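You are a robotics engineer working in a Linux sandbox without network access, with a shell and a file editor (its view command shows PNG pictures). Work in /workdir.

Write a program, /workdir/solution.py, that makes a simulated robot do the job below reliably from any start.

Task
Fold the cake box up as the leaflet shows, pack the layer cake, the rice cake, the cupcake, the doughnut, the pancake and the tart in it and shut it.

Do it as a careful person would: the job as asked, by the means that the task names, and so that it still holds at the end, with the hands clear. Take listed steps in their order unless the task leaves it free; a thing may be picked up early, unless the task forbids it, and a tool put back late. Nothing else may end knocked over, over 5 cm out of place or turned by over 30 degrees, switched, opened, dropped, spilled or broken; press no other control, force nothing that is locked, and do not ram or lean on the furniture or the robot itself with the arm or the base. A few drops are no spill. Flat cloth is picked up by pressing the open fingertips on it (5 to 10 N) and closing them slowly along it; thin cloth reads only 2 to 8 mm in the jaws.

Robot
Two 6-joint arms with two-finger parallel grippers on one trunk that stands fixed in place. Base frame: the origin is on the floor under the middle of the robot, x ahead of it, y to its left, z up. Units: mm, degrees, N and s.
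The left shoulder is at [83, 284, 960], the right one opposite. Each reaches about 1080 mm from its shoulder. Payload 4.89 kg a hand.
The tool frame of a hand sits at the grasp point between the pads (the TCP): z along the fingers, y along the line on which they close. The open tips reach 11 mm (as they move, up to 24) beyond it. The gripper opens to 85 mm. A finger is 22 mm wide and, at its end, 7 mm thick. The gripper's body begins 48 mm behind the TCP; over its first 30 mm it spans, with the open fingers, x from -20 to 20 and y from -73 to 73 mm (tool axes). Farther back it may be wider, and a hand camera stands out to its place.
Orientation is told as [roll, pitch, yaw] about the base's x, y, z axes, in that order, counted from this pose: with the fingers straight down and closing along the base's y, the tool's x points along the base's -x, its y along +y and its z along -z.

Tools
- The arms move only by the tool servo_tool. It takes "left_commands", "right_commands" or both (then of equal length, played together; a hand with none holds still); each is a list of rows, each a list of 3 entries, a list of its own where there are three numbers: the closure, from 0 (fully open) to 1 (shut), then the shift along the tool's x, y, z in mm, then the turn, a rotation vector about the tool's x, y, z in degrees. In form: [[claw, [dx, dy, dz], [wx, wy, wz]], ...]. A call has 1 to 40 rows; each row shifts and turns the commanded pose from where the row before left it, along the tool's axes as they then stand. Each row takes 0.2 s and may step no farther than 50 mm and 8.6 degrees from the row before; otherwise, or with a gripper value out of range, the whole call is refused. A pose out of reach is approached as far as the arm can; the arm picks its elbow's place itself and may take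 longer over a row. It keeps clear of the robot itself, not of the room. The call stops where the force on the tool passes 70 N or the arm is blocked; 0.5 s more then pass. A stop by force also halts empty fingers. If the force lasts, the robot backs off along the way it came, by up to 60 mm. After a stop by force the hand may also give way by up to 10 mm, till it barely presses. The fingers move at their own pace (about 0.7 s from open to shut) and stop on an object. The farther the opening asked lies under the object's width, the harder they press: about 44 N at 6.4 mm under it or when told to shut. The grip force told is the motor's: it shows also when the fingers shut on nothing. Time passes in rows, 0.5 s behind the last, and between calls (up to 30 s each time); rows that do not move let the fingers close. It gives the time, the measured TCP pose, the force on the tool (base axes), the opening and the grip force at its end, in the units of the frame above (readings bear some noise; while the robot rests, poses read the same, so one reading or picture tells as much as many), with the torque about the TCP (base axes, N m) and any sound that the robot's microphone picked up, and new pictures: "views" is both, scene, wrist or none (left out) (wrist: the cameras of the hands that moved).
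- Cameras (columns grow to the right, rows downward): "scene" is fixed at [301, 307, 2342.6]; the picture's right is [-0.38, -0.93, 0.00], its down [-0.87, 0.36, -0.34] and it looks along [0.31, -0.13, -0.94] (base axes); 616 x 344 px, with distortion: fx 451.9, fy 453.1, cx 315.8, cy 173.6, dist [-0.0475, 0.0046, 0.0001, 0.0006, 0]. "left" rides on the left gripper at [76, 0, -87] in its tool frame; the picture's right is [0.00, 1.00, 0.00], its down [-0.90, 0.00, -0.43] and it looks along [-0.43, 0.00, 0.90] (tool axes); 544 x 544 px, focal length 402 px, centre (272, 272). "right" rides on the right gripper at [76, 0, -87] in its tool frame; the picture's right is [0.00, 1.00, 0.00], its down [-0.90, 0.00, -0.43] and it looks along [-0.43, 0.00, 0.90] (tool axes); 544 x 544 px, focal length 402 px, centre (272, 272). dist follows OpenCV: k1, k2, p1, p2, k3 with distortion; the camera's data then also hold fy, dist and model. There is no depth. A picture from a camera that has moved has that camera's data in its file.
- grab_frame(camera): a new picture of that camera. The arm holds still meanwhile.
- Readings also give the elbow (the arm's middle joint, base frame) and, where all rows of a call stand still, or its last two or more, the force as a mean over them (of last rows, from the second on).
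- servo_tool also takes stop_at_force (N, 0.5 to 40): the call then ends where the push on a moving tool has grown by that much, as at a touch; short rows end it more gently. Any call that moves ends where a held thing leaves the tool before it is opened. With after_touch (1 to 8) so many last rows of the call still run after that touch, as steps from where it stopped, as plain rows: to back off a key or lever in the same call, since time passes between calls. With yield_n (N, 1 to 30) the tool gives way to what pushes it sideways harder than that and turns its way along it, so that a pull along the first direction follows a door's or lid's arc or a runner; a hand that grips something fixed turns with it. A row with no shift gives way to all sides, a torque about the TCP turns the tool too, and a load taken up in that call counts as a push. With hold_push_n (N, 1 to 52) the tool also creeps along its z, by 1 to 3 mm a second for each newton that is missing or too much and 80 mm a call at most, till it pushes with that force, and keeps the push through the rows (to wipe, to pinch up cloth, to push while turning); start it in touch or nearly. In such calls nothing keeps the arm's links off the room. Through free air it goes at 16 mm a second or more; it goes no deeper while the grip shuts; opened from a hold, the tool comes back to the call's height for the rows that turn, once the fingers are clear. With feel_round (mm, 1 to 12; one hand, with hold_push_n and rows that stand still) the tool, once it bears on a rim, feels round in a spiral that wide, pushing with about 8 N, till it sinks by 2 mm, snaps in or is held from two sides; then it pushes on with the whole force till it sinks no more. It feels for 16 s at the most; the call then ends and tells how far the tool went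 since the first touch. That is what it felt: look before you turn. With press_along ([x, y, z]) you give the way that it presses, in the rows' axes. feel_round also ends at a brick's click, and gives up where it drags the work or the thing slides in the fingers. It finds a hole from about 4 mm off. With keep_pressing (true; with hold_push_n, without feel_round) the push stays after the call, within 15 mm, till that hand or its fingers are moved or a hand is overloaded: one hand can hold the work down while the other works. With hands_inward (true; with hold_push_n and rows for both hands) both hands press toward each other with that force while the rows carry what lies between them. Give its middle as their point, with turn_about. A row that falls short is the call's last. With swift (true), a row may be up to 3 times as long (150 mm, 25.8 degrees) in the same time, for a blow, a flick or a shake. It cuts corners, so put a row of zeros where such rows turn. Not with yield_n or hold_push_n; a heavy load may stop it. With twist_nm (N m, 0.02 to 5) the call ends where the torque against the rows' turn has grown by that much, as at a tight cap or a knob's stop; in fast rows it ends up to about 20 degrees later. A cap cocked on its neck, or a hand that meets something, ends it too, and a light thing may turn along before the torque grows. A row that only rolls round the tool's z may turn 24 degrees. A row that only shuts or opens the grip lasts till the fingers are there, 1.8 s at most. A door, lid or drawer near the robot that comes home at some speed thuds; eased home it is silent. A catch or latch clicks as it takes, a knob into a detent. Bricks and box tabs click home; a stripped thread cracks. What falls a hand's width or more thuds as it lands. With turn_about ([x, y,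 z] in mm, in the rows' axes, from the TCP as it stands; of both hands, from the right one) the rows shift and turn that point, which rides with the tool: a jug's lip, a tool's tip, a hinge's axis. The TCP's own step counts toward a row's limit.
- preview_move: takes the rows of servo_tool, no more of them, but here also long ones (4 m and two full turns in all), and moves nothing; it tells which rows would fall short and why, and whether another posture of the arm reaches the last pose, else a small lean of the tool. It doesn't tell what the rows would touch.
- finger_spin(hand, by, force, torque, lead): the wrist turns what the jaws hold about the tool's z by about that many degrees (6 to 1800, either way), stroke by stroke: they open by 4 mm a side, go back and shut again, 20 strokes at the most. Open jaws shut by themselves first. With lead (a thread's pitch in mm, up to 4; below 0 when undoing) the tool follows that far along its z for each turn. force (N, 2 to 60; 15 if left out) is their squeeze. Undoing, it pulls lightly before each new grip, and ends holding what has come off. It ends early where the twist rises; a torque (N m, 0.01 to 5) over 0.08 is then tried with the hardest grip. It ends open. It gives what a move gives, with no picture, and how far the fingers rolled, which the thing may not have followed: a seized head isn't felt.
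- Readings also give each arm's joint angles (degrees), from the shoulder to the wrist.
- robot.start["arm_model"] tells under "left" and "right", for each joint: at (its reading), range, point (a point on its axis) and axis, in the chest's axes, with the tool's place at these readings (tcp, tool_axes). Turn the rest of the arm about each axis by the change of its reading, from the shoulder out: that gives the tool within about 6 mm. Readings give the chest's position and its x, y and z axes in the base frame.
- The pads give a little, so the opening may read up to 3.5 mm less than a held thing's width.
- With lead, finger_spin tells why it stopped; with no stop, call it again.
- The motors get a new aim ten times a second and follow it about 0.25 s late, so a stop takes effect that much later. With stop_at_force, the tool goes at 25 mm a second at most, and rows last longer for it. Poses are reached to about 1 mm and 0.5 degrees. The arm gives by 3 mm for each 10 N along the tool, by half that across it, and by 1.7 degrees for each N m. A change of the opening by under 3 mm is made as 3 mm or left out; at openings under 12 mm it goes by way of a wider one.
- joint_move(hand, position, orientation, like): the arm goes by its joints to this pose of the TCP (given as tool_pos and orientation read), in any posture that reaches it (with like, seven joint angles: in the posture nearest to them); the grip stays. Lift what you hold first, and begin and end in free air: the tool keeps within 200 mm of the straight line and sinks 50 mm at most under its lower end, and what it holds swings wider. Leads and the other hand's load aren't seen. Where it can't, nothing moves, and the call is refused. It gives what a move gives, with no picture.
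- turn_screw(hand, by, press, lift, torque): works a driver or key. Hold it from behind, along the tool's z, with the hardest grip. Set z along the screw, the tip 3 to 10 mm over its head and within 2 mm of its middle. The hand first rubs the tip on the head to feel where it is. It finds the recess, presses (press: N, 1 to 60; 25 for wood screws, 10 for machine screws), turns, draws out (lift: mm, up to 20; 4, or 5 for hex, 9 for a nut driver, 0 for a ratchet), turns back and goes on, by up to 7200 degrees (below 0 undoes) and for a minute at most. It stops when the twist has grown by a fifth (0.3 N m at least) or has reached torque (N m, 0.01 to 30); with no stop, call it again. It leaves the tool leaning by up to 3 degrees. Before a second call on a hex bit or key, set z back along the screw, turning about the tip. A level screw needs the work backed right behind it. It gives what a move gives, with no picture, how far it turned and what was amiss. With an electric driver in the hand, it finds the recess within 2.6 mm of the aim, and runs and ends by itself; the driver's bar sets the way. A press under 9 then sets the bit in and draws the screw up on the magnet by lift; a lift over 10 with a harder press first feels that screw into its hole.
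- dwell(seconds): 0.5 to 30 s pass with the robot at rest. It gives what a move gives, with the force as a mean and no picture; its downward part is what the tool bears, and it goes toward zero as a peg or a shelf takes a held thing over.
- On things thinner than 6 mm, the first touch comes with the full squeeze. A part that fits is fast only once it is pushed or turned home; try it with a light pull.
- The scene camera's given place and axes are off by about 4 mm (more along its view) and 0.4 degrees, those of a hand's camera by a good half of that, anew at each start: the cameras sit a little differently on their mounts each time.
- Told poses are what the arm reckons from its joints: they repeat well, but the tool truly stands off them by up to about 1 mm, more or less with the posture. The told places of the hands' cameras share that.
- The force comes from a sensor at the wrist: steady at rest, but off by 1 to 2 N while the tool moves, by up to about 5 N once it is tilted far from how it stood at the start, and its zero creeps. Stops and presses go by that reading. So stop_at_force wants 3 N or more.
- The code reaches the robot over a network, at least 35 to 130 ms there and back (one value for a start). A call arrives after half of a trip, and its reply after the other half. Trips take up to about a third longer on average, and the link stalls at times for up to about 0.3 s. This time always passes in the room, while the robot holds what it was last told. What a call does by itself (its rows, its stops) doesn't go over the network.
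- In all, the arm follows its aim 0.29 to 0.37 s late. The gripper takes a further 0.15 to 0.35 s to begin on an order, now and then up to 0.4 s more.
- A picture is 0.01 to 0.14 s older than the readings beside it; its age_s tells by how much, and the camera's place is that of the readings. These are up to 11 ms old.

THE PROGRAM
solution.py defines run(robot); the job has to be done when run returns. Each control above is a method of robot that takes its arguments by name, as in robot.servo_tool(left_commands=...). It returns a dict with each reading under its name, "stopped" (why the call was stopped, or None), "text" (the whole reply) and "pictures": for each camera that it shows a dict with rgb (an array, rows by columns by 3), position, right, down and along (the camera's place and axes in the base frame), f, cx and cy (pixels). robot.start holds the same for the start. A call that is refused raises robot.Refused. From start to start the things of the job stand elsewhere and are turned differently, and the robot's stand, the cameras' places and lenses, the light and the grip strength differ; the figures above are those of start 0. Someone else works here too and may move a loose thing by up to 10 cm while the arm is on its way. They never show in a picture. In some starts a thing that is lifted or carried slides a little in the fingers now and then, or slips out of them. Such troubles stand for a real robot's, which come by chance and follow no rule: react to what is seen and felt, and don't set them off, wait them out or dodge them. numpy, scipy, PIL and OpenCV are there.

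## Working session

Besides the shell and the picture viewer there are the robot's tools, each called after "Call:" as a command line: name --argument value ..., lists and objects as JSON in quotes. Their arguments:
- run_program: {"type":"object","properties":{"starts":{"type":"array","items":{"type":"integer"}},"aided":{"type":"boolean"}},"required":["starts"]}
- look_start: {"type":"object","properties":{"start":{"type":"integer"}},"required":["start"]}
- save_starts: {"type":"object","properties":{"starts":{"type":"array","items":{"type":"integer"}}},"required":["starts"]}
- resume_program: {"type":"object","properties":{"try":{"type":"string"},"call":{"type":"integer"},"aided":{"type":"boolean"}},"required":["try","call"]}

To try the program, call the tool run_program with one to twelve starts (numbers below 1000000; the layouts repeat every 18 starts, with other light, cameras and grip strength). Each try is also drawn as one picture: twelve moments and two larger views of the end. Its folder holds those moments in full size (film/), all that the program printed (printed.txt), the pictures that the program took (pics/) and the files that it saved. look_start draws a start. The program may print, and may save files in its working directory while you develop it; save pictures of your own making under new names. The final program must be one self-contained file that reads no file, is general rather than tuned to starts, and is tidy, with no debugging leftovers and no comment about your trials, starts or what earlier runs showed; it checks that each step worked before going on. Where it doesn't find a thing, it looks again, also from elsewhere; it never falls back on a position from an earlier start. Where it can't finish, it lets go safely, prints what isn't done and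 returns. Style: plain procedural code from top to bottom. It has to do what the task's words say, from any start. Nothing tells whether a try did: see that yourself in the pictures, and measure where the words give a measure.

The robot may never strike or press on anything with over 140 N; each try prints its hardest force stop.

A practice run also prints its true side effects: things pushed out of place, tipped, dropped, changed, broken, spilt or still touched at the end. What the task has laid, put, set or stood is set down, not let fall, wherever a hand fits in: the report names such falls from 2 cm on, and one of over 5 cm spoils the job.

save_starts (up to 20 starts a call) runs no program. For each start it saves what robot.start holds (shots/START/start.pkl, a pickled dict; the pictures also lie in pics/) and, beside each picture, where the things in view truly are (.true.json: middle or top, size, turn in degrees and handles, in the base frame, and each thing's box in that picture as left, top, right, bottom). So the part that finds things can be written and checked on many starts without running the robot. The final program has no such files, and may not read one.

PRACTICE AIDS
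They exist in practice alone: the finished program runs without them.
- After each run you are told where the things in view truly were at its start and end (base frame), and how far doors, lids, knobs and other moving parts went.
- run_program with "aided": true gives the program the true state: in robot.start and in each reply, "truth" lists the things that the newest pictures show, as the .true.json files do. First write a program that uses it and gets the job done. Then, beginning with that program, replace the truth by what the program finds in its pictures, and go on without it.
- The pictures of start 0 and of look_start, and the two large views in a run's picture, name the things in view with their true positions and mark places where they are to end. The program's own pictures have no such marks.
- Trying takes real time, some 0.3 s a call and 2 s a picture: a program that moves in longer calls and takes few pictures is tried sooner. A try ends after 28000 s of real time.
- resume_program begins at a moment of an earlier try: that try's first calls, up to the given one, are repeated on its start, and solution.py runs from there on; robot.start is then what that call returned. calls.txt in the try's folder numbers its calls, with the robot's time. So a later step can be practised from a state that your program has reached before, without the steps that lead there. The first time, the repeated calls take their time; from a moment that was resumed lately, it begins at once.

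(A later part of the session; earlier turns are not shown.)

Call:
run_program --starts '[8,13,2,7,10,12]' --aided true

```text
start 8: the program ran to its end; ended at 903 s after 441 calls; force stops 0; side effects: kuih doughnut was dropped, not set down; doughnut was let fall 6 cm into its place; picture: runs/051_start8/film.png
truly, at the start (base frame, mm): cake box middle [846.0, 41.0, 741.0], turned 156.0 degrees; layer cake middle [799.0, 515.0, 765.0], turned -168.0 degrees; cake box inside top [846.0, 39.0, 743.0], turned 156.0 degrees; rice cake middle [879.0, -502.0, 765.0], turned 12.0 degrees; cupcake middle [803.0, 430.0, 767.0], turned -180.0 degrees; doughnut middle [876.0, -417.0, 760.0], turned 0.0 degrees; pancake middle [807.0, 345.0, 761.0], turned -165.0 degrees; tart middle [873.0, -332.0, 761.0], turned 15.0 degrees; cake box lid flap middle [723.0, -235.0, 741.0], turned to 0.0 degrees (shut 90.0, open 0.0); cake box lid middle [762.0, -148.0, 741.0], turned to -0.0 degrees (shut 90.0, open 0.0); cake box left lid wing middle [862.0, -195.0, 741.0], turned to 0.0 degrees (shut 90.0, open 0.0); cake box right lid wing middle [660.0, -105.0, 741.0], turned to 0.0 degrees (shut 90.0, open 0.0); leaf board middle [876.0, -417.0, 745.0], turned 5.0 degrees; cake box right front ear middle [780.0, 188.0, 741.0], turned to -0.0 degrees (shut 90.0, open 0.0); cake box right side middle [736.0, 90.0, 741.0], turned to 0.0 degrees (shut 90.0, open 0.0); cake box back wall middle [803.0, -56.0, 741.0], turned to -0.0 degrees (shut 90.0, open 0.0)
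truly, at the end (base frame, mm): cake box middle [806.0, 73.0, 741.0], turned 180.0 degrees; cake box inside top [806.0, 71.0, 743.0], turned 180.0 degrees; cake box lid middle [806.0, 66.0, 787.0], turned to 94.4 degrees (shut 90.0, open 0.0); cake box back wall middle [806.0, -10.0, 766.0], turned to 87.5 degrees (shut 90.0, open 0.0); cake box wall top middle [806.0, 152.0, 789.0], turned to 94.2 degrees (shut 90.0, open 0.0); cake box right back ear middle [737.0, -5.0, 766.0], turned to 89.4 degrees (shut 90.0, open 0.0); cake box right lid wing middle [717.0, 69.0, 769.0], turned to 98.1 degrees (shut 90.0, open 0.0); cake box left lid wing middle [896.0, 68.0, 769.0], turned to 98.0 degrees (shut 90.0, open 0.0); cake box right side middle [710.0, 73.0, 766.0], turned to 89.9 degrees (shut 90.0, open 0.0); cake box left side middle [903.0, 73.0, 766.0], turned to 89.7 degrees (shut 90.0, open 0.0); cake box lid flap middle [806.0, 143.0, 765.0], turned to 85.3 degrees (shut 90.0, open 0.0); cake box inner wall middle [806.0, 148.0, 765.0], turned to 84.9 degrees (shut 90.0, open 0.0); cake box front wall middle [806.0, 155.0, 766.0], turned to 89.4 degrees (shut 90.0, open 0.0); cake box right front ear middle [739.0, 152.0, 766.0], turned to 89.6 degrees (shut 90.0, open 0.0); leaf board middle [876.0, -417.0, 745.0], turned 5.0 degrees
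truly, parts that move: cake box lid flap turns from 90 (shut) to 0 (open) degrees: 0 at the start, 0 to 103.6 on the way, 85.3 at the end; cake box lid turns from 90 (shut) to 0 (open) degrees: -0 at the start, -1 to 94.4 on the way, 94.4 at the end; cake box left lid wing turns from 90 (shut) to 0 (open) degrees: 0 at the start, 0 to 167.9 on the way, 98 at the end; cake box right lid wing turns from 90 (shut) to 0 (open) degrees: 0 at the start, -0.9 to 167.9 on the way, 98.1 at the end; cake box right front ear turns from 90 (shut) to 0 (open) degrees: -0 at the start, -29.3 to 158.6 on the way, 89.6 at the end; cake box right side turns from 90 (shut) to 0 (open) degrees: 0 at the start, -0.5 to 147 on the way, 89.9 at the end; cake box back wall turns from 90 (shut) to 0 (open) degrees: -0 at the start, -0.1 to 90.8 on the way, 87.5 at the end; cake box right back ear turns from 90 (shut) to 0 (open) degrees: 0 at the start, -29.2 to 164.5 on the way, 89.4 at the end
The box is folded, packed and shut.

start 13: the program ran to its end; ended at 784 s after 359 calls; force stops 1, the hardest at 78 N; side effects: none; picture: runs/051_start13/film.png
truly, at the start (base frame, mm): cake box middle [810.0, -118.0, 741.0], turned 175.0 degrees; layer cake middle [727.0, 442.0, 765.0], turned -142.0 degrees; cake box inside top [810.0, -119.0, 743.0], turned 175.0 degrees; rice cake middle [1038.0, -536.0, 765.0], turned 120.0 degrees; cupcake middle [768.0, 367.0, 767.0], turned -154.0 degrees; doughnut middle [959.0, -566.0, 760.0], turned 108.0 degrees; pancake middle [808.0, 292.0, 761.0], turned -139.0 degrees; tart middle [879.0, -596.0, 761.0], turned 123.0 degrees; cake box right lid wing middle [681.0, -316.0, 741.0], turned to 0.0 degrees (shut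 90.0, open 0.0); cake box right back ear middle [680.0, -211.0, 741.0], turned to 0.0 degrees (shut 90.0, open 0.0); leaf board middle [768.0, 367.0, 745.0], turned -149.0 degrees; cake box lid flap middle [782.0, -419.0, 741.0], turned to 0.0 degrees (shut 90.0, open 0.0); cake box lid middle [791.0, -323.0, 741.0], turned to 0.0 degrees (shut 90.0, open 0.0); cake box back wall middle [800.0, -223.0, 741.0], turned to -0.0 degrees (shut 90.0, open 0.0); cake box right side middle [690.0, -107.0, 741.0], turned to 0.0 degrees (shut 90.0, open 0.0); cake box right front ear middle [700.0, 0.0, 741.0], turned to -0.0 degrees (shut 90.0, open 0.0)
truly, at the end (base frame, mm): cake box middle [709.0, 49.0, 742.0], turned 179.0 degrees; layer cake middle [656.0, 80.0, 758.0], turned 179.0 degrees; cake box inside top [709.0, 47.0, 743.0], turned 179.0 degrees; rice cake middle [762.0, 16.0, 758.0], turned 88.0 degrees; cupcake middle [704.0, 74.0, 761.0], turned -151.0 degrees; doughnut middle [710.0, 11.0, 753.0], turned 115.0 degrees; pancake middle [756.0, 79.0, 755.0], turned 179.0 degrees; tart middle [656.0, 20.0, 754.0], turned 133.0 degrees; cake box back wall middle [707.0, -34.0, 766.0], turned to 86.0 degrees (shut 90.0, open 0.0); cake box lid middle [708.0, 38.0, 808.0], turned to 79.7 degrees (shut 90.0, open 0.0); cake box lid flap middle [710.0, 118.0, 808.0], turned to 88.7 degrees (shut 90.0, open 0.0); cake box right back ear middle [638.0, -28.0, 765.0], turned to 89.3 degrees (shut 90.0, open 0.0); cake box left back ear middle [777.0, -31.0, 766.0], turned to 89.3 degrees (shut 90.0, open 0.0); cake box wall top middle [710.0, 128.0, 789.0], turned to 95.0 degrees (shut 90.0, open 0.0); cake box right lid wing middle [620.0, 48.0, 791.0], turned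 to 99.8 degrees (shut 90.0, open 0.0); cake box left lid wing middle [798.0, 44.0, 791.0], turned to 98.2 degrees (shut 90.0, open 0.0)
truly, parts that move: cake box right lid wing turns from 90 (shut) to 0 (open) degrees: 0 at the start, 0 to 170.8 on the way, 99.8 at the end; cake box right back ear turns from 90 (shut) to 0 (open) degrees: 0 at the start, -41.1 to 163.2 on the way, 89.3 at the end; cake box lid flap turns from 90 (shut) to 0 (open) degrees: 0 at the start, 0 to 103.7 on the way, 88.7 at the end; cake box lid turns from 90 (shut) to 0 (open) degrees: 0 at the start, -1.1 to 79.8 on the way, 79.7 at the end; cake box back wall turns from 90 (shut) to 0 (open) degrees: -0 at the start, -0.1 to 90.7 on the way, 86 at the end; cake box right side turns from 90 (shut) to 0 (open) degrees: 0 at the start, -0.1 to 149.7 on the way, 90 at the end; cake box right front ear turns from 90 (shut) to 0 (open) degrees: -0 at the start, -41.1 to 156.2 on the way, 89.6 at the end; cake box front wall turns from 90 (shut) to 0 (open) degrees: -0 at the start, -0 to 90.5 on the way, 89.4 at the end
Stopped: the left hand was held up on its way. Not done: shutting the box.

start 2: the program ran to its end; ended at 784 s after 364 calls; force stops 0; side effects: none; picture: runs/051_start2/film.png
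truly, at the start (base frame, mm): cake box middle [838.0, 115.0, 741.0], turned 154.0 degrees; layer cake middle [810.0, 428.0, 765.0], turned -34.0 degrees; cake box inside top [837.0, 114.0, 743.0], turned 154.0 degrees; rice cake middle [746.0, -427.0, 765.0], turned -20.0 degrees; cupcake middle [868.0, 490.0, 767.0], turned -46.0 degrees; doughnut middle [788.0, -353.0, 760.0], turned -32.0 degrees; pancake middle [927.0, 552.0, 761.0], turned -31.0 degrees; tart middle [829.0, -278.0, 761.0], turned -17.0 degrees; cake box lid flap middle [706.0, -157.0, 741.0], turned to 0.0 degrees (shut 90.0, open 0.0); cake box right front ear middle [777.0, 264.0, 741.0], turned to -0.0 degrees (shut 90.0, open 0.0); cake box right lid wing middle [647.0, -25.0, 741.0], turned to 0.0 degrees (shut 90.0, open 0.0); cake box lid middle [748.0, -70.0, 741.0], turned to 0.0 degrees (shut 90.0, open 0.0); leaf board middle [788.0, -353.0, 745.0], turned -27.0 degrees; leaf board middle [868.0, 490.0, 745.0], turned -41.0 degrees; cake box right side middle [729.0, 168.0, 741.0], turned to 0.0 degrees (shut 90.0, open 0.0); cake box left lid wing middle [846.0, -122.0, 741.0], turned to 0.0 degrees (shut 90.0, open 0.0)
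truly, at the end (base frame, mm): cake box middle [756.0, 118.0, 741.0], turned 180.0 degrees; cake box inside top [756.0, 116.0, 743.0], turned 180.0 degrees; cake box lid middle [756.0, 111.0, 787.0], turned to 94.4 degrees (shut 90.0, open 0.0); cake box back wall middle [755.0, 35.0, 766.0], turned to 87.5 degrees (shut 90.0, open 0.0); cake box wall top middle [756.0, 196.0, 789.0], turned to 94.4 degrees (shut 90.0, open 0.0); cake box right back ear middle [686.0, 40.0, 766.0], turned to 89.4 degrees (shut 90.0, open 0.0); cake box right lid wing middle [666.0, 114.0, 768.0], turned to 97.7 degrees (shut 90.0, open 0.0); cake box left lid wing middle [845.0, 113.0, 768.0], turned to 97.7 degrees (shut 90.0, open 0.0); cake box right side middle [659.0, 118.0, 766.0], turned to 89.9 degrees (shut 90.0, open 0.0); cake box left side middle [852.0, 117.0, 766.0], turned to 89.7 degrees (shut 90.0, open 0.0); cake box lid flap middle [756.0, 188.0, 765.0], turned to 85.2 degrees (shut 90.0, open 0.0); cake box inner wall middle [756.0, 192.0, 765.0], turned to 84.7 degrees (shut 90.0, open 0.0); cake box front wall middle [756.0, 200.0, 766.0], turned to 89.4 degrees (shut 90.0, open 0.0); cake box right front ear middle [689.0, 196.0, 766.0], turned to 89.6 degrees (shut 90.0, open 0.0); leaf board middle [788.0, -353.0, 745.0], turned -27.0 degrees; box leaflet middle [1161.0, 19.0, 873.0], turned -100.0 degrees
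truly, parts that move: cake box lid flap turns from 90 (shut) to 0 (open) degrees: 0 at the start, 0 to 103.1 on the way, 85.2 at the end; cake box right front ear turns from 90 (shut) to 0 (open) degrees: -0 at the start, -30 to 158.7 on the way, 89.6 at the end; cake box right lid wing turns from 90 (shut) to 0 (open) degrees: 0 at the start, 0 to 167.2 on the way, 97.7 at the end; cake box lid turns from 90 (shut) to 0 (open) degrees: 0 at the start, -1.1 to 94.4 on the way, 94.4 at the end; cake box right side turns from 90 (shut) to 0 (open) degrees: 0 at the start, 0 to 147.2 on the way, 89.9 at the end; cake box left lid wing turns from 90 (shut) to 0 (open) degrees: 0 at the start, 0 to 167.5 on the way, 97.7 at the end; cake box right back ear turns from 90 (shut) to 0 (open) degrees: 0 at the start, -30 to 162.8 on the way, 89.4 at the end; cake box back wall turns from 90 (shut) to 0 (open) degrees: -0 at the start, -0.1 to 90.7 on the way, 87.5 at the end
The box is folded, packed and shut.

start 7: the program ran to its end; ended at 851 s after 381 calls; force stops 0; side effects: none; picture: runs/051_start7/film.png
truly, at the start (base frame, mm): cake box middle [763.0, 57.0, 741.0], turned -159.0 degrees; layer cake middle [757.0, 322.0, 765.0], turned 11.0 degrees; cake box inside top [764.0, 56.0, 743.0], turned -159.0 degrees; rice cake middle [911.0, -385.0, 765.0], turned 157.0 degrees; cupcake middle [755.0, 407.0, 767.0], turned -1.0 degrees; doughnut middle [864.0, -457.0, 760.0], turned 145.0 degrees; pancake middle [752.0, 493.0, 761.0], turned 14.0 degrees; tart middle [818.0, -528.0, 761.0], turned 160.0 degrees; leaf board middle [755.0, 407.0, 745.0], turned 4.0 degrees; cake box inner wall middle [706.0, 207.0, 741.0], turned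 to 0.0 degrees (shut 90.0, open 0.0); cake box wall top middle [716.0, 182.0, 741.0], turned to -0.0 degrees (shut 90.0, open 0.0); cake box front wall middle [725.0, 156.0, 741.0], turned to -0.0 degrees (shut 90.0, open 0.0); cake box left front ear middle [837.0, 200.0, 741.0], turned to -0.0 degrees (shut 90.0, open 0.0); cake box right front ear middle [612.0, 114.0, 741.0], turned to -0.0 degrees (shut 90.0, open 0.0); cake box right lid wing middle [735.0, -178.0, 741.0], turned to 0.0 degrees (shut 90.0, open 0.0); cake box right back ear middle [688.0, -84.0, 741.0], turned to 0.0 degrees (shut 90.0, open 0.0)
truly, at the end (base frame, mm): cake box middle [706.0, 52.0, 741.0], turned -180.0 degrees; cake box inside top [706.0, 50.0, 743.0], turned -180.0 degrees; cake box lid middle [706.0, 45.0, 787.0], turned to 94.1 degrees (shut 90.0, open 0.0); cake box back wall middle [706.0, -31.0, 766.0], turned to 87.6 degrees (shut 90.0, open 0.0); cake box wall top middle [706.0, 130.0, 789.0], turned to 93.8 degrees (shut 90.0, open 0.0); cake box right lid wing middle [617.0, 47.0, 769.0], turned to 98.7 degrees (shut 90.0, open 0.0); cake box left lid wing middle [796.0, 47.0, 769.0], turned to 98.1 degrees (shut 90.0, open 0.0); cake box right side middle [611.0, 52.0, 766.0], turned to 91.5 degrees (shut 90.0, open 0.0); cake box left side middle [803.0, 52.0, 766.0], turned to 90.9 degrees (shut 90.0, open 0.0); cake box lid flap middle [706.0, 122.0, 765.0], turned to 85.5 degrees (shut 90.0, open 0.0); cake box inner wall middle [706.0, 126.0, 765.0], turned to 85.4 degrees (shut 90.0, open 0.0); cake box front wall middle [706.0, 133.0, 766.0], turned to 89.4 degrees (shut 90.0, open 0.0); leaf board middle [864.0, -457.0, 745.0], turned 150.0 degrees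; box leaflet middle [1109.0, -52.0, 873.0], turned -92.0 degrees
truly, parts that move: cake box inner wall turns from 90 (shut) to 0 (open) degrees: 0 at the start, 0 to 109.7 on the way, 85.4 at the end; cake box wall top turns from 90 (shut) to 0 (open) degrees: -0 at the start, -0 to 98.1 on the way, 93.8 at the end; cake box front wall turns from 90 (shut) to 0 (open) degrees: -0 at the start, -0 to 90.5 on the way, 89.4 at the end; cake box left front ear turns from 90 (shut) to 0 (open) degrees: -0 at the start, -27.9 to 156.2 on the way, 89.6 at the end; cake box right front ear turns from 90 (shut) to 0 (open) degrees: -0 at the start, -39.5 to 158.7 on the way, 89.6 at the end; cake box right lid wing turns from 90 (shut) to 0 (open) degrees: 0 at the start, -1 to 168.8 on the way, 98.7 at the end; cake box right back ear turns from 90 (shut) to 0 (open) degrees: 0 at the start, -39.5 to 165.1 on the way, 90.4 at the end; cake box right side turns from 90 (shut) to 0 (open) degrees: 0 at the start, -0.2 to 149.3 on the way, 91.5 at the end
The box is folded, packed and shut.

start 10: the program ran to its end; ended at 834 s after 391 calls; force stops 0; side effects: kuih pancake broken; picture: runs/051_start10/film.png
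truly, at the start (base frame, mm): cake box middle [794.0, 93.0, 741.0], turned 23.0 degrees; layer cake middle [949.0, 456.0, 765.0], turned 67.0 degrees; cake box inside top [794.0, 95.0, 743.0], turned 23.0 degrees; rice cake middle [774.0, -281.0, 765.0], turned -84.0 degrees; cupcake middle [878.0, 502.0, 767.0], turned 55.0 degrees; doughnut middle [859.0, -287.0, 760.0], turned -96.0 degrees; pancake middle [806.0, 548.0, 761.0], turned 70.0 degrees; tart middle [943.0, -293.0, 761.0], turned -81.0 degrees; cake box lid middle [713.0, 283.0, 741.0], turned to -0.0 degrees (shut 90.0, open 0.0); cake box lid flap middle [676.0, 371.0, 741.0], turned to 0.0 degrees (shut 90.0, open 0.0); cake box left lid wing middle [610.0, 243.0, 741.0], turned to 0.0 degrees (shut 90.0, open 0.0); cake box back wall middle [753.0, 191.0, 741.0], turned to -0.0 degrees (shut 90.0, open 0.0); cake box right lid wing middle [814.0, 329.0, 741.0], turned to 0.0 degrees (shut 90.0, open 0.0); cake box left back ear middle [642.0, 143.0, 741.0], turned to 0.0 degrees (shut 90.0, open 0.0); cake box right back ear middle [864.0, 237.0, 741.0], turned to 0.0 degrees (shut 90.0, open 0.0); cake box left side middle [683.0, 46.0, 741.0], turned to 0.0 degrees (shut 90.0, open 0.0)
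truly, at the end (base frame, mm): cake box middle [756.0, -17.0, 741.0], turned 0.0 degrees; layer cake middle [703.0, 18.0, 758.0], turned 0.0 degrees; cake box inside top [756.0, -16.0, 743.0], turned 0.0 degrees; rice cake middle [703.0, -48.0, 758.0], turned 0.0 degrees; cupcake middle [753.0, 21.0, 760.0], turned 49.0 degrees; doughnut middle [756.0, -40.0, 753.0], turned -108.0 degrees; tart middle [943.0, -293.0, 761.0], turned -81.0 degrees; cake box lid flap middle [757.0, 221.0, 888.0], turned to 48.9 degrees (shut 90.0, open 0.0); cake box left lid wing middle [668.0, 152.0, 836.0], turned to 99.7 degrees (shut 90.0, open 0.0); cake box lid middle [757.0, 161.0, 820.0], turned to -0.1 degrees (shut 90.0, open 0.0); cake box right lid wing middle [846.0, 152.0, 836.0], turned to 98.4 degrees (shut 90.0, open 0.0); cake box wall top middle [756.0, -96.0, 789.0], turned to 94.8 degrees (shut 90.0, open 0.0); cake box inner wall middle [756.0, -92.0, 765.0], turned to 84.3 degrees (shut 90.0, open 0.0); cake box front wall middle [756.0, -99.0, 766.0], turned to 89.4 degrees (shut 90.0, open 0.0); cake box left side middle [660.0, -17.0, 766.0], turned to 89.8 degrees (shut 90.0, open 0.0); cake box right side middle [853.0, -18.0, 766.0], turned to 89.8 degrees (shut 90.0, open 0.0)
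truly, parts that move: cake box lid turns from 90 (shut) to 0 (open) degrees: -0 at the start, -0.3 to 8.6 on the way, -0.1 at the end; cake box lid flap turns from 90 (shut) to 0 (open) degrees: 0 at the start, 0 to 93.9 on the way, 48.9 at the end; cake box left lid wing turns from 90 (shut) to 0 (open) degrees: 0 at the start, -0.7 to 169.7 on the way, 99.7 at the end; cake box back wall turns from 90 (shut) to 0 (open) degrees: -0 at the start, -0.1 to 40.2 on the way, 39.1 at the end; cake box right lid wing turns from 90 (shut) to 0 (open) degrees: 0 at the start, 0 to 168.8 on the way, 98.4 at the end; cake box left back ear turns from 90 (shut) to 0 (open) degrees: 0 at the start, -37.4 to 161.9 on the way, 96.2 at the end; cake box right back ear turns from 90 (shut) to 0 (open) degrees: 0 at the start, -27.9 to 158.8 on the way, 94.4 at the end; cake box left side turns from 90 (shut) to 0 (open) degrees: 0 at the start, -0.6 to 148.8 on the way, 89.8 at the end
Stopped: the pancake would not go into the box. Not done: packing the cakes, shutting the box.

start 12: the program ran to its end; ended at 685 s after 322 calls; force stops 0; side effects: kuih rice broken; picture: runs/051_start12/film.png
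truly, at the start (base frame, mm): cake box middle [768.0, 37.0, 741.0], turned -179.0 degrees; layer cake middle [779.0, 330.0, 765.0], turned -80.0 degrees; cake box inside top [769.0, 36.0, 743.0], turned -179.0 degrees; rice cake middle [744.0, -498.0, 765.0], turned -107.0 degrees; cupcake middle [864.0, 330.0, 767.0], turned -92.0 degrees; doughnut middle [820.0, -536.0, 760.0], turned -119.0 degrees; pancake middle [950.0, 330.0, 761.0], turned -77.0 degrees; tart middle [897.0, -573.0, 761.0], turned -104.0 degrees; cake box right front ear middle [645.0, 142.0, 741.0], turned to -0.0 degrees (shut 90.0, open 0.0); cake box wall top middle [765.0, 171.0, 741.0], turned to -0.0 degrees (shut 90.0, open 0.0); cake box front wall middle [766.0, 143.0, 741.0], turned to -0.0 degrees (shut 90.0, open 0.0); cake box inner wall middle [765.0, 197.0, 741.0], turned to 0.0 degrees (shut 90.0, open 0.0); cake box right side middle [648.0, 35.0, 741.0], turned to 0.0 degrees (shut 90.0, open 0.0); cake box lid flap middle [776.0, -265.0, 741.0], turned to 0.0 degrees (shut 90.0, open 0.0); cake box right back ear middle [651.0, -71.0, 741.0], turned to 0.0 degrees (shut 90.0, open 0.0); cake box left front ear middle [886.0, 148.0, 741.0], turned to -0.0 degrees (shut 90.0, open 0.0)
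truly, at the end (base frame, mm): cake box middle [708.0, 47.0, 741.0], turned 179.0 degrees; layer cake middle [654.0, 79.0, 758.0], turned -2.0 degrees; cake box inside top [708.0, 45.0, 743.0], turned 179.0 degrees; rice cake middle [738.0, -496.0, 765.0], turned -106.0 degrees; cupcake middle [864.0, 330.0, 767.0], turned -92.0 degrees; doughnut middle [820.0, -536.0, 760.0], turned -119.0 degrees; pancake middle [950.0, 330.0, 761.0], turned -77.0 degrees; cake box lid flap middle [702.0, -200.0, 879.0], turned to 48.7 degrees (shut 90.0, open 0.0); cake box right lid wing middle [615.0, -125.0, 831.0], turned to 99.9 degrees (shut 90.0, open 0.0); cake box lid middle [703.0, -136.0, 815.0], turned to -1.1 degrees (shut 90.0, open 0.0); cake box left lid wing middle [793.0, -130.0, 831.0], turned to 98.2 degrees (shut 90.0, open 0.0); cake box wall top middle [710.0, 125.0, 789.0], turned to 94.4 degrees (shut 90.0, open 0.0); cake box inner wall middle [710.0, 121.0, 765.0], turned to 84.7 degrees (shut 90.0, open 0.0); cake box front wall middle [710.0, 128.0, 766.0], turned to 89.4 degrees (shut 90.0, open 0.0); cake box right side middle [611.0, 49.0, 766.0], turned to 90.0 degrees (shut 90.0, open 0.0); cake box left side middle [804.0, 44.0, 766.0], turned to 89.8 degrees (shut 90.0, open 0.0)
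truly, parts that move: cake box right front ear turns from 90 (shut) to 0 (open) degrees: -0 at the start, -41.7 to 158.5 on the way, 89.6 at the end; cake box wall top turns from 90 (shut) to 0 (open) degrees: -0 at the start, -0 to 98.1 on the way, 94.4 at the end; cake box front wall turns from 90 (shut) to 0 (open) degrees: -0 at the start, -0 to 90.4 on the way, 89.4 at the end; cake box inner wall turns from 90 (shut) to 0 (open) degrees: 0 at the start, 0 to 108.7 on the way, 84.7 at the end; cake box right side turns from 90 (shut) to 0 (open) degrees: 0 at the start, -0.3 to 149.8 on the way, 90 at the end; cake box lid flap turns from 90 (shut) to 0 (open) degrees: 0 at the start, 0 to 93.7 on the way, 48.7 at the end; cake box right back ear turns from 90 (shut) to 0 (open) degrees: 0 at the start, -41.6 to 162.7 on the way, 96.5 at the end; cake box left front ear turns from 90 (shut) to 0 (open) degrees: -0 at the start, -27.9 to 153.4 on the way, 89.6 at the end
Stopped: the rice cake would not go into the box. Not done: packing the cakes, shutting the box.
```

```bash
cd /workdir
for s in 8 10 12; do echo == $s; sed -n '/^lift_lid/,$p' runs/051_start$s/trace.txt | grep -v "^holding.*True" | cut -c1-130; done
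```

```text
== 8
lift_lid_ #184 fw=89 iw=85 lfe=90 llw=98 ls=90 rfe=90 rs=90 wt=94
bore #190 0.8 fw=89 iw=85 lfe=90 ls=90 rbe=98 rfe=90 rs=90 wt=94
locate #195 tray [754.3 -71.4  -1.6] err[-1.7 -0.4  0.4] 0.90 
locate #201 tray [804.3 -69.7   0.1] err[-1.7 -0.7  0.1] 0.95 
locate #207 tray [804.3 -69.7   0.1] err[-1.7 -0.7  0.1] 0.93 
  seen layer [ 798.9 -516.   168. ] err[-0.1 -1. ] yaw0 0.97
  seen layer [ 799.9 -515.   168. ] err[0.9 0. ] yaw0 0.92
pick #217 layer cake F (array([-53., -31.,  15.]), np.float64(21.6)) gap31.6 sq0.8
set_down #221 True [-52.5 -31.7  15. ]
locate #228 tray [804.2 -69.7   0.2] err[-1.8 -0.7  0.2] 0.98 
  seen layer [ 752.3 -101.8    0. ] err[ 0.3 -0.8] yaw0 0.94
pack_cake #228 layer cake true(array([-0.3,  0.8, 18. ]), 0, 180.0)
  seen rice  [877.9 503.  168. ] err[-1.1  1. ] yaw0 0.95
  seen rice  [877.9 502.  168. ] err[-1.1  0. ] yaw0 0.59
pick #237 rice cake L (array([-53.,  35.,  15.]), np.float64(21.6)) gap31.6 sq1.0
set_down #240 True [-52.5  35.2  15.4]
locate #247 tray [804.2 -69.6   0.2] err[-1.8 -0.6  0.2] 0.99 
  seen rice  [752.1 -34.8   3. ] err[-0.9  0.2] yaw3 0.96
pack_cake #247 rice cake true(array([ 0.9, -0.2, 18. ]), 0, 0.0)
  seen cupca [ 802.9 -431.     0. ] err[-0.1 -1. ] yaw0 0.92
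  seen cupca [ 803.9 -430.     0. ] err[0.9 0. ] yaw0 0.91
holding #260 False sq0.0
pick #260 cupcake F None gap39.2 sq0.0
locate #266 tray [804.1 -69.9   0.2] err[-1.9 -0.9  0.2] 0.97 
  seen cupca None 0.55
  seen cupca [ 803.9 -432.     0. ] err[ 0.9 -1. ] yaw2 0.92
  seen cupca [ 803.9 -431.     0. ] err[0.9 0. ] yaw2 0.92
pick #278 cupcake F (array([ -4., -27.,  15.]), np.float64(21.7)) gap40.0 sq0.8
set_down #281 True [ -4.2 -27.   15.1]
locate #288 tray [804.3 -70.    0.2] err[-1.7 -1.   0.2] 0.98 
  seen cupca [799.4 -98.    0. ] err[ 0.4 -2. ] yaw1 0.93
pack_cake #288 cupcake true(array([-0.4,  2. , 20. ]), 0, -179.0)
  seen dough [873.9 417.    0. ] err[-2.1  0. ] yaw0 0.95
  seen dough [873.9 416.    0. ] err[-2.1 -1. ] yaw0 0.93
holding #301 False sq0.1
pick #301 doughnut L None gap43.6 sq0.1
locate #307 tray [804.2 -69.9   0.1] err[-1.8 -0.9  0.1] 0.96 
  seen dough None 0.55
  seen dough [874.9 417.    0. ] err[-1.1  0. ] yaw1 0.96
  seen dough [873.9 417.    0. ] err[-2.1  0. ] yaw1 0.93
pick #316 doughnut L (array([ 0. , 36.8,  9. ]), np.float64(15.7)) gap44.4 sq1.5
holding #321 False sq0.1
set_down #321 False [-1.5 37.3 77.4]
holding #324 False sq0.0
locate #331 tray [804.4 -70.    0.1] err[-1.6 -1.   0.1] 0.91 
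  seen dough [801.3 -35.3   0. ] err[-1.7 -2.3] yaw1 0.91
  seen dough [800.3 -33.3   0. ] err[-2.7 -0.3] yaw1 0.89
  seen dough [801.3 -32.3   0. ] err[-1.7  0.7] yaw1 0.89
pick #340 doughnut L (array([ 0. , 36.8,  9. ]), np.float64(9.0)) gap44.4 sq1.9
set_down #343 True [ 0.1 36.6 18.9]
locate #350 tray [804.3 -69.9   0.1] err[-1.7 -0.9  0.1] 0.94 
  seen dough [806.2 -37.1   0. ] err[-0.8 -1.1] yaw-1 0.93
pack_cake #350 doughnut true(array([ 0.8,  1.1, 13. ]), 0, -1.0)
  seen panca [ 807.9 -346.   165. ] err[ 0.9 -1. ] yaw0 0.95
  seen panca [ 808.9 -346.   162. ] err[ 1.9 -1. ] yaw-3 0.91
pick #359 pancake F (array([ 49., -33.,   9.]), np.float64(15.5)) gap27.6 sq1.2
set_down #362 True [ 49.  -32.    9.6]
locate #369 tray [804.2 -69.6   0.2] err[-1.8 -0.6  0.2] 0.92 
  seen panca [ 852.3 -100.5    0. ] err[-0.7  0.5] yaw0 0.90
pack_cake #369 pancake true(array([ 0.7, -0.5, 14. ]), 0, 180.0)
  seen tart [870.9 332.    0. ] err[-2.1  0. ] yaw15 0.85
  seen tart [869.9 332.    0. ] err[-3.1  0. ] yaw15 0.75
pick #378 tart L (array([53., 30., 12.]), np.float64(18.6)) gap41.2 sq0.8
holding #383 False sq0.1
set_down #383 False [127.9 320.3  79.4]
holding #387 False sq0.0
locate #394 tray [804.3 -69.8   0.2] err[-1.7 -0.8  0.2] 0.95 
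  seen tart None 0.55
  seen tart [890.9 292.    0. ] err[-2.1  1. ] yaw72 0.81
  seen tart [889.9 292.    0. ] err[-3.1  1. ] yaw72 0.71
pick #403 tart L (array([53., 30., 12.]), np.float64(18.6)) gap41.6 sq1.3
set_down #407 True [54.6 29.8 12.2]
locate #414 tray [804.2 -69.8   0.2] err[-1.8 -0.8  0.2] 0.96 
  seen tart [859.1 -41.6   0. ] err[-1.9 -1.6] yaw63 0.74
pack_cake #414 tart true(array([ 1.9,  1.6, 14. ]), 0, 63.0)
locate #417 tray [804.3 -69.8   0.2] err[-1.7 -0.8  0.2] 0.95 
tip_lid_o #424 bw=91 fw=89 iw=85 lbe=94 l=65 rbe=97 rfe=90 wt=94
tuck_flap #435 bw=88 fw=89 iw=85 lbe=89 l=94 lf=85 rbe=89 wt=94
lid_is_sh #441 True (48, np.float64(0.9817899329844746)) bw=88 lbe=89 llw=98 l=94 rbe=89 rlw=98 rs=90 wt=94
== 10
lift_lid_ #193 fw=89 iw=84 lfe=90 ls=90 rfe=90 rlw=98 rs=90 wt=95
bore #199 1.7 fw=89 iw=84 lbe=96 lfe=90 ls=90 rfe=90 rs=90 wt=95
locate #204 tray [702.5 -17.    0. ] err[-0.5  1.   0. ] 0.92 
locate #210 tray [756.1 -17.    0.1] err[ 0.1 -0.   0.1] 0.97 
locate #216 tray [756.3 -17.    0.2] err[0.3 0.  0.2] 0.95 
  seen layer [949.2 455.   66. ] err[ 0.2 -1. ] yaw-1 0.96
  seen layer [948.2 455.   69. ] err[-0.8 -1. ] yaw2 0.96
pick #225 layer cake L (array([-53.,  35.,  15.]), np.float64(22.5)) gap31.6 sq1.1
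set_down #228 True [-53.7  35.   15.1]
locate #235 tray [756.1 -17.7   0.2] err[ 0.1 -0.7  0.2] 0.93 
  seen layer [702.   18.2   0. ] err[-1.   0.2] yaw0 0.95
pack_cake #235 layer cake true(array([ 1. , -0.2, 18. ]), 0, 0.0)
  seen rice  [ 774.2 -281.    96. ] err[0.2 0. ] yaw0 0.95
  seen rice  [ 774.2 -280.    96. ] err[0.2 1. ] yaw0 0.80
pick #245 rice cake F (array([-53., -31.,  15.]), np.float64(22.2)) gap31.6 sq1.4
set_down #248 True [-53.5 -31.   15.3]
locate #255 tray [756.3 -16.9   0.2] err[0.3 0.1 0.2] 0.94 
  seen rice  [704.3 -48.1   3. ] err[ 1.3 -0.1] yaw3 0.90
pack_cake #255 rice cake true(array([-1.3,  0.1, 18. ]), 0, 0.0)
  seen cupca [877.2 503.    0. ] err[-0.8  1. ] yaw-55 0.92
  seen cupca [877.2 502.    0. ] err[-0.8  0. ] yaw-55 0.89
pick #264 cupcake L (array([-4., 39., 15.]), np.float64(22.3)) gap40.0 sq1.0
set_down #268 True [-3.9 38.  13.8]
locate #275 tray [756.2 -16.6   0.1] err[0.2 0.4 0.1] 0.95 
  seen cupca [752.1  21.4   0. ] err[-0.9  0.4] yaw-49 0.93
pack_cake #275 cupcake true(array([ 0.9, -0.4, 20. ]), 0, 49.0)
  seen dough [ 858.2 -288.     0. ] err[-0.8 -1. ] yaw-84 0.95
  seen dough [ 858.2 -287.     0. ] err[-0.8  0. ] yaw-84 0.90
pick #284 doughnut F (array([  0. , -24.8,   9. ]), np.float64(16.3)) gap44.0 sq1.8
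set_down #288 True [ -0.3 -24.5   8.8]
locate #295 tray [756.1 -17.    0.2] err[0.1 0.  0.2] 0.96 
  seen dough [756.1 -39.7   0. ] err[0.1 0.3] yaw-72 0.88
pack_cake #295 doughnut true(array([-0.1, -0.3, 13. ]), 0, -108.0)
  seen panca [806.2 549.   72. ] err[0.2 1. ] yaw2 0.91
  seen panca [806.2 549.   72. ] err[0.2 1. ] yaw2 0.91
holding #308 False sq0.0
pick #308 pancake L None gap27.7 sq0.0
locate #314 tray [756.1 -16.9   0.1] err[0.1 0.1 0.1] 0.90 
  seen panca None 0.55
  seen panca [804.2 549.   75. ] err[-0.8  1. ] yaw3 0.79
  seen panca [805.2 549.   78. ] err[0.2 1. ] yaw6 0.81
holding #326 False sq0.1
pick #326 pancake L None gap27.7 sq0.1
locate #332 tray [756.3 -16.8   0.2] err[0.3 0.2 0.2] 0.90 
  seen panca None 0.55
  seen panca [802.2 549.   75. ] err[-1.8  1. ] yaw2 0.81
  seen panca [804.2 549.   78. ] err[0.2 1. ] yaw5 0.77
holding #344 False sq0.0
pick #344 pancake L None gap26.9 sq0.0
locate #350 tray [756.1 -16.7   0.2] err[0.1 0.3 0.2] 0.93 
  seen panca None 0.55
  seen panca [802.2 549.   78. ] err[0.2 0. ] yaw3 0.80
  seen panca [801.2 550.   81. ] err[-0.8  1. ] yaw6 0.79
holding #364 False sq0.1
pick #364 pancake L None gap26.9 sq0.1
locate #370 tray [756.4 -16.9   0.1] err[0.4 0.1 0.1] 0.93 
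  seen panca None 0.55
  seen panca [802.2 549.   81. ] err[0.2 0. ] yaw3 0.82
  seen panca [801.2 550.   84. ] err[-0.8  1. ] yaw6 0.80
holding #383 False sq0.0
pick #383 pancake L None gap26.9 sq0.0
locate #389 tray [756.4 -17.    0.1] err[0.4 0.  0.1] 0.94 
  seen panca None 0.55
withdraw #391 fw=89 iw=84 lfe=90 llw=100 lf=49 rlw=98 wt=95
== 12
lift_lid_ #184 fw=89 iw=85 lfe=90 llw=98 ls=90 rfe=90 rs=90 wt=94
bore #190 0.6 fw=89 iw=85 lfe=90 ls=90 rbe=97 rfe=90 rs=90 wt=94
locate #195 tray [650.7 -50.2   0.9] err[-0.3 -0.2 -0.1] 0.88 
locate #201 tray [707.5 -46.7   1.7] err[-0.5  0.3  0.7] 0.93 
locate #207 tray [707.4 -46.7   1.7] err[-0.6  0.3  0.7] 0.98 
  seen layer [ 779.7 -329.    81. ] err[0.7 1. ] yaw1 0.96
  seen layer [ 778.7 -329.    81. ] err[-0.3  1. ] yaw1 0.94
pick #216 layer cake F (array([-53., -31.,  15.]), np.float64(22.5)) gap30.7 sq1.7
set_down #219 True [-52.8 -31.   14.9]
locate #226 tray [707.2 -46.7   1.6] err[-0.8  0.3  0.6] 0.95 
  seen layer [654.1 -79.2   3. ] err[ 0.1 -0.2] yaw1 0.95
pack_cake #226 layer cake true(array([-0.1,  0.2, 18. ]), 0, -2.0)
  seen rice  [743.7 498.  108. ] err[-0.3  0. ] yaw1 0.86
  seen rice  [743.7 498.  108. ] err[-0.3  0. ] yaw1 0.83
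holding #239 False sq0.1
pick #239 rice cake L None gap31.7 sq0.1
locate #245 tray [707.5 -46.5   1.7] err[-0.5  0.5  0.7] 0.93 
  seen rice  None 0.55
  seen rice  [742.7 497.  108. ] err[-1.3 -1. ] yaw0 0.75
  seen rice  [744.7 498.  108. ] err[0.7 0. ] yaw0 0.71
holding #258 False sq0.0
pick #258 rice cake L None gap31.7 sq0.0
locate #264 tray [707.5 -46.6   1.7] err[-0.5  0.4  0.7] 0.93 
  seen rice  None 0.55
  seen rice  [740.7 496.  108. ] err[-1.3 -1. ] yaw0 0.79
  seen rice  [742.7 497.  108. ] err[0.7 0. ] yaw0 0.68
holding #277 False sq0.0
pick #277 rice cake L None gap31.7 sq0.0
locate #283 tray [707.4 -46.5   1.7] err[-0.6  0.5  0.7] 0.94 
  seen rice  None 0.55
  seen rice  [739.7 496.  105. ] err[-0.3 -1. ] yaw-3 0.79
  seen rice  [738.7 495.  108. ] err[-1.3 -2. ] yaw0 0.65
holding #295 False sq0.0
pick #295 rice cake L None gap31.7 sq0.0
locate #301 tray [707.5 -46.5   1.7] err[-0.5  0.5  0.7] 0.93 
  seen rice  None 0.55
  seen rice  [738.7 496.  105. ] err[-1.3  0. ] yaw-2 0.82
  seen rice  [738.7 496.  105. ] err[-1.3  0. ] yaw-2 0.76
holding #314 False sq0.0
pick #314 rice cake L None gap31.7 sq0.0
locate #320 tray [706.9 -46.8   1.7] err[-1.1  0.2  0.7] 0.96 
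  seen rice  None 0.55
withdraw #322 fw=89 iw=85 llw=98 lf=49 rfe=90 rlw=100 wt=94
```

```bash
cd /workdir && wc -l dev/p*.py
```

```text
  210 dev/p1_head.py
  223 dev/p2_vision.py
  386 dev/p3_fold.py
  223 dev/p4_pack.py
   36 dev/p5_run.py
 1078 total
```

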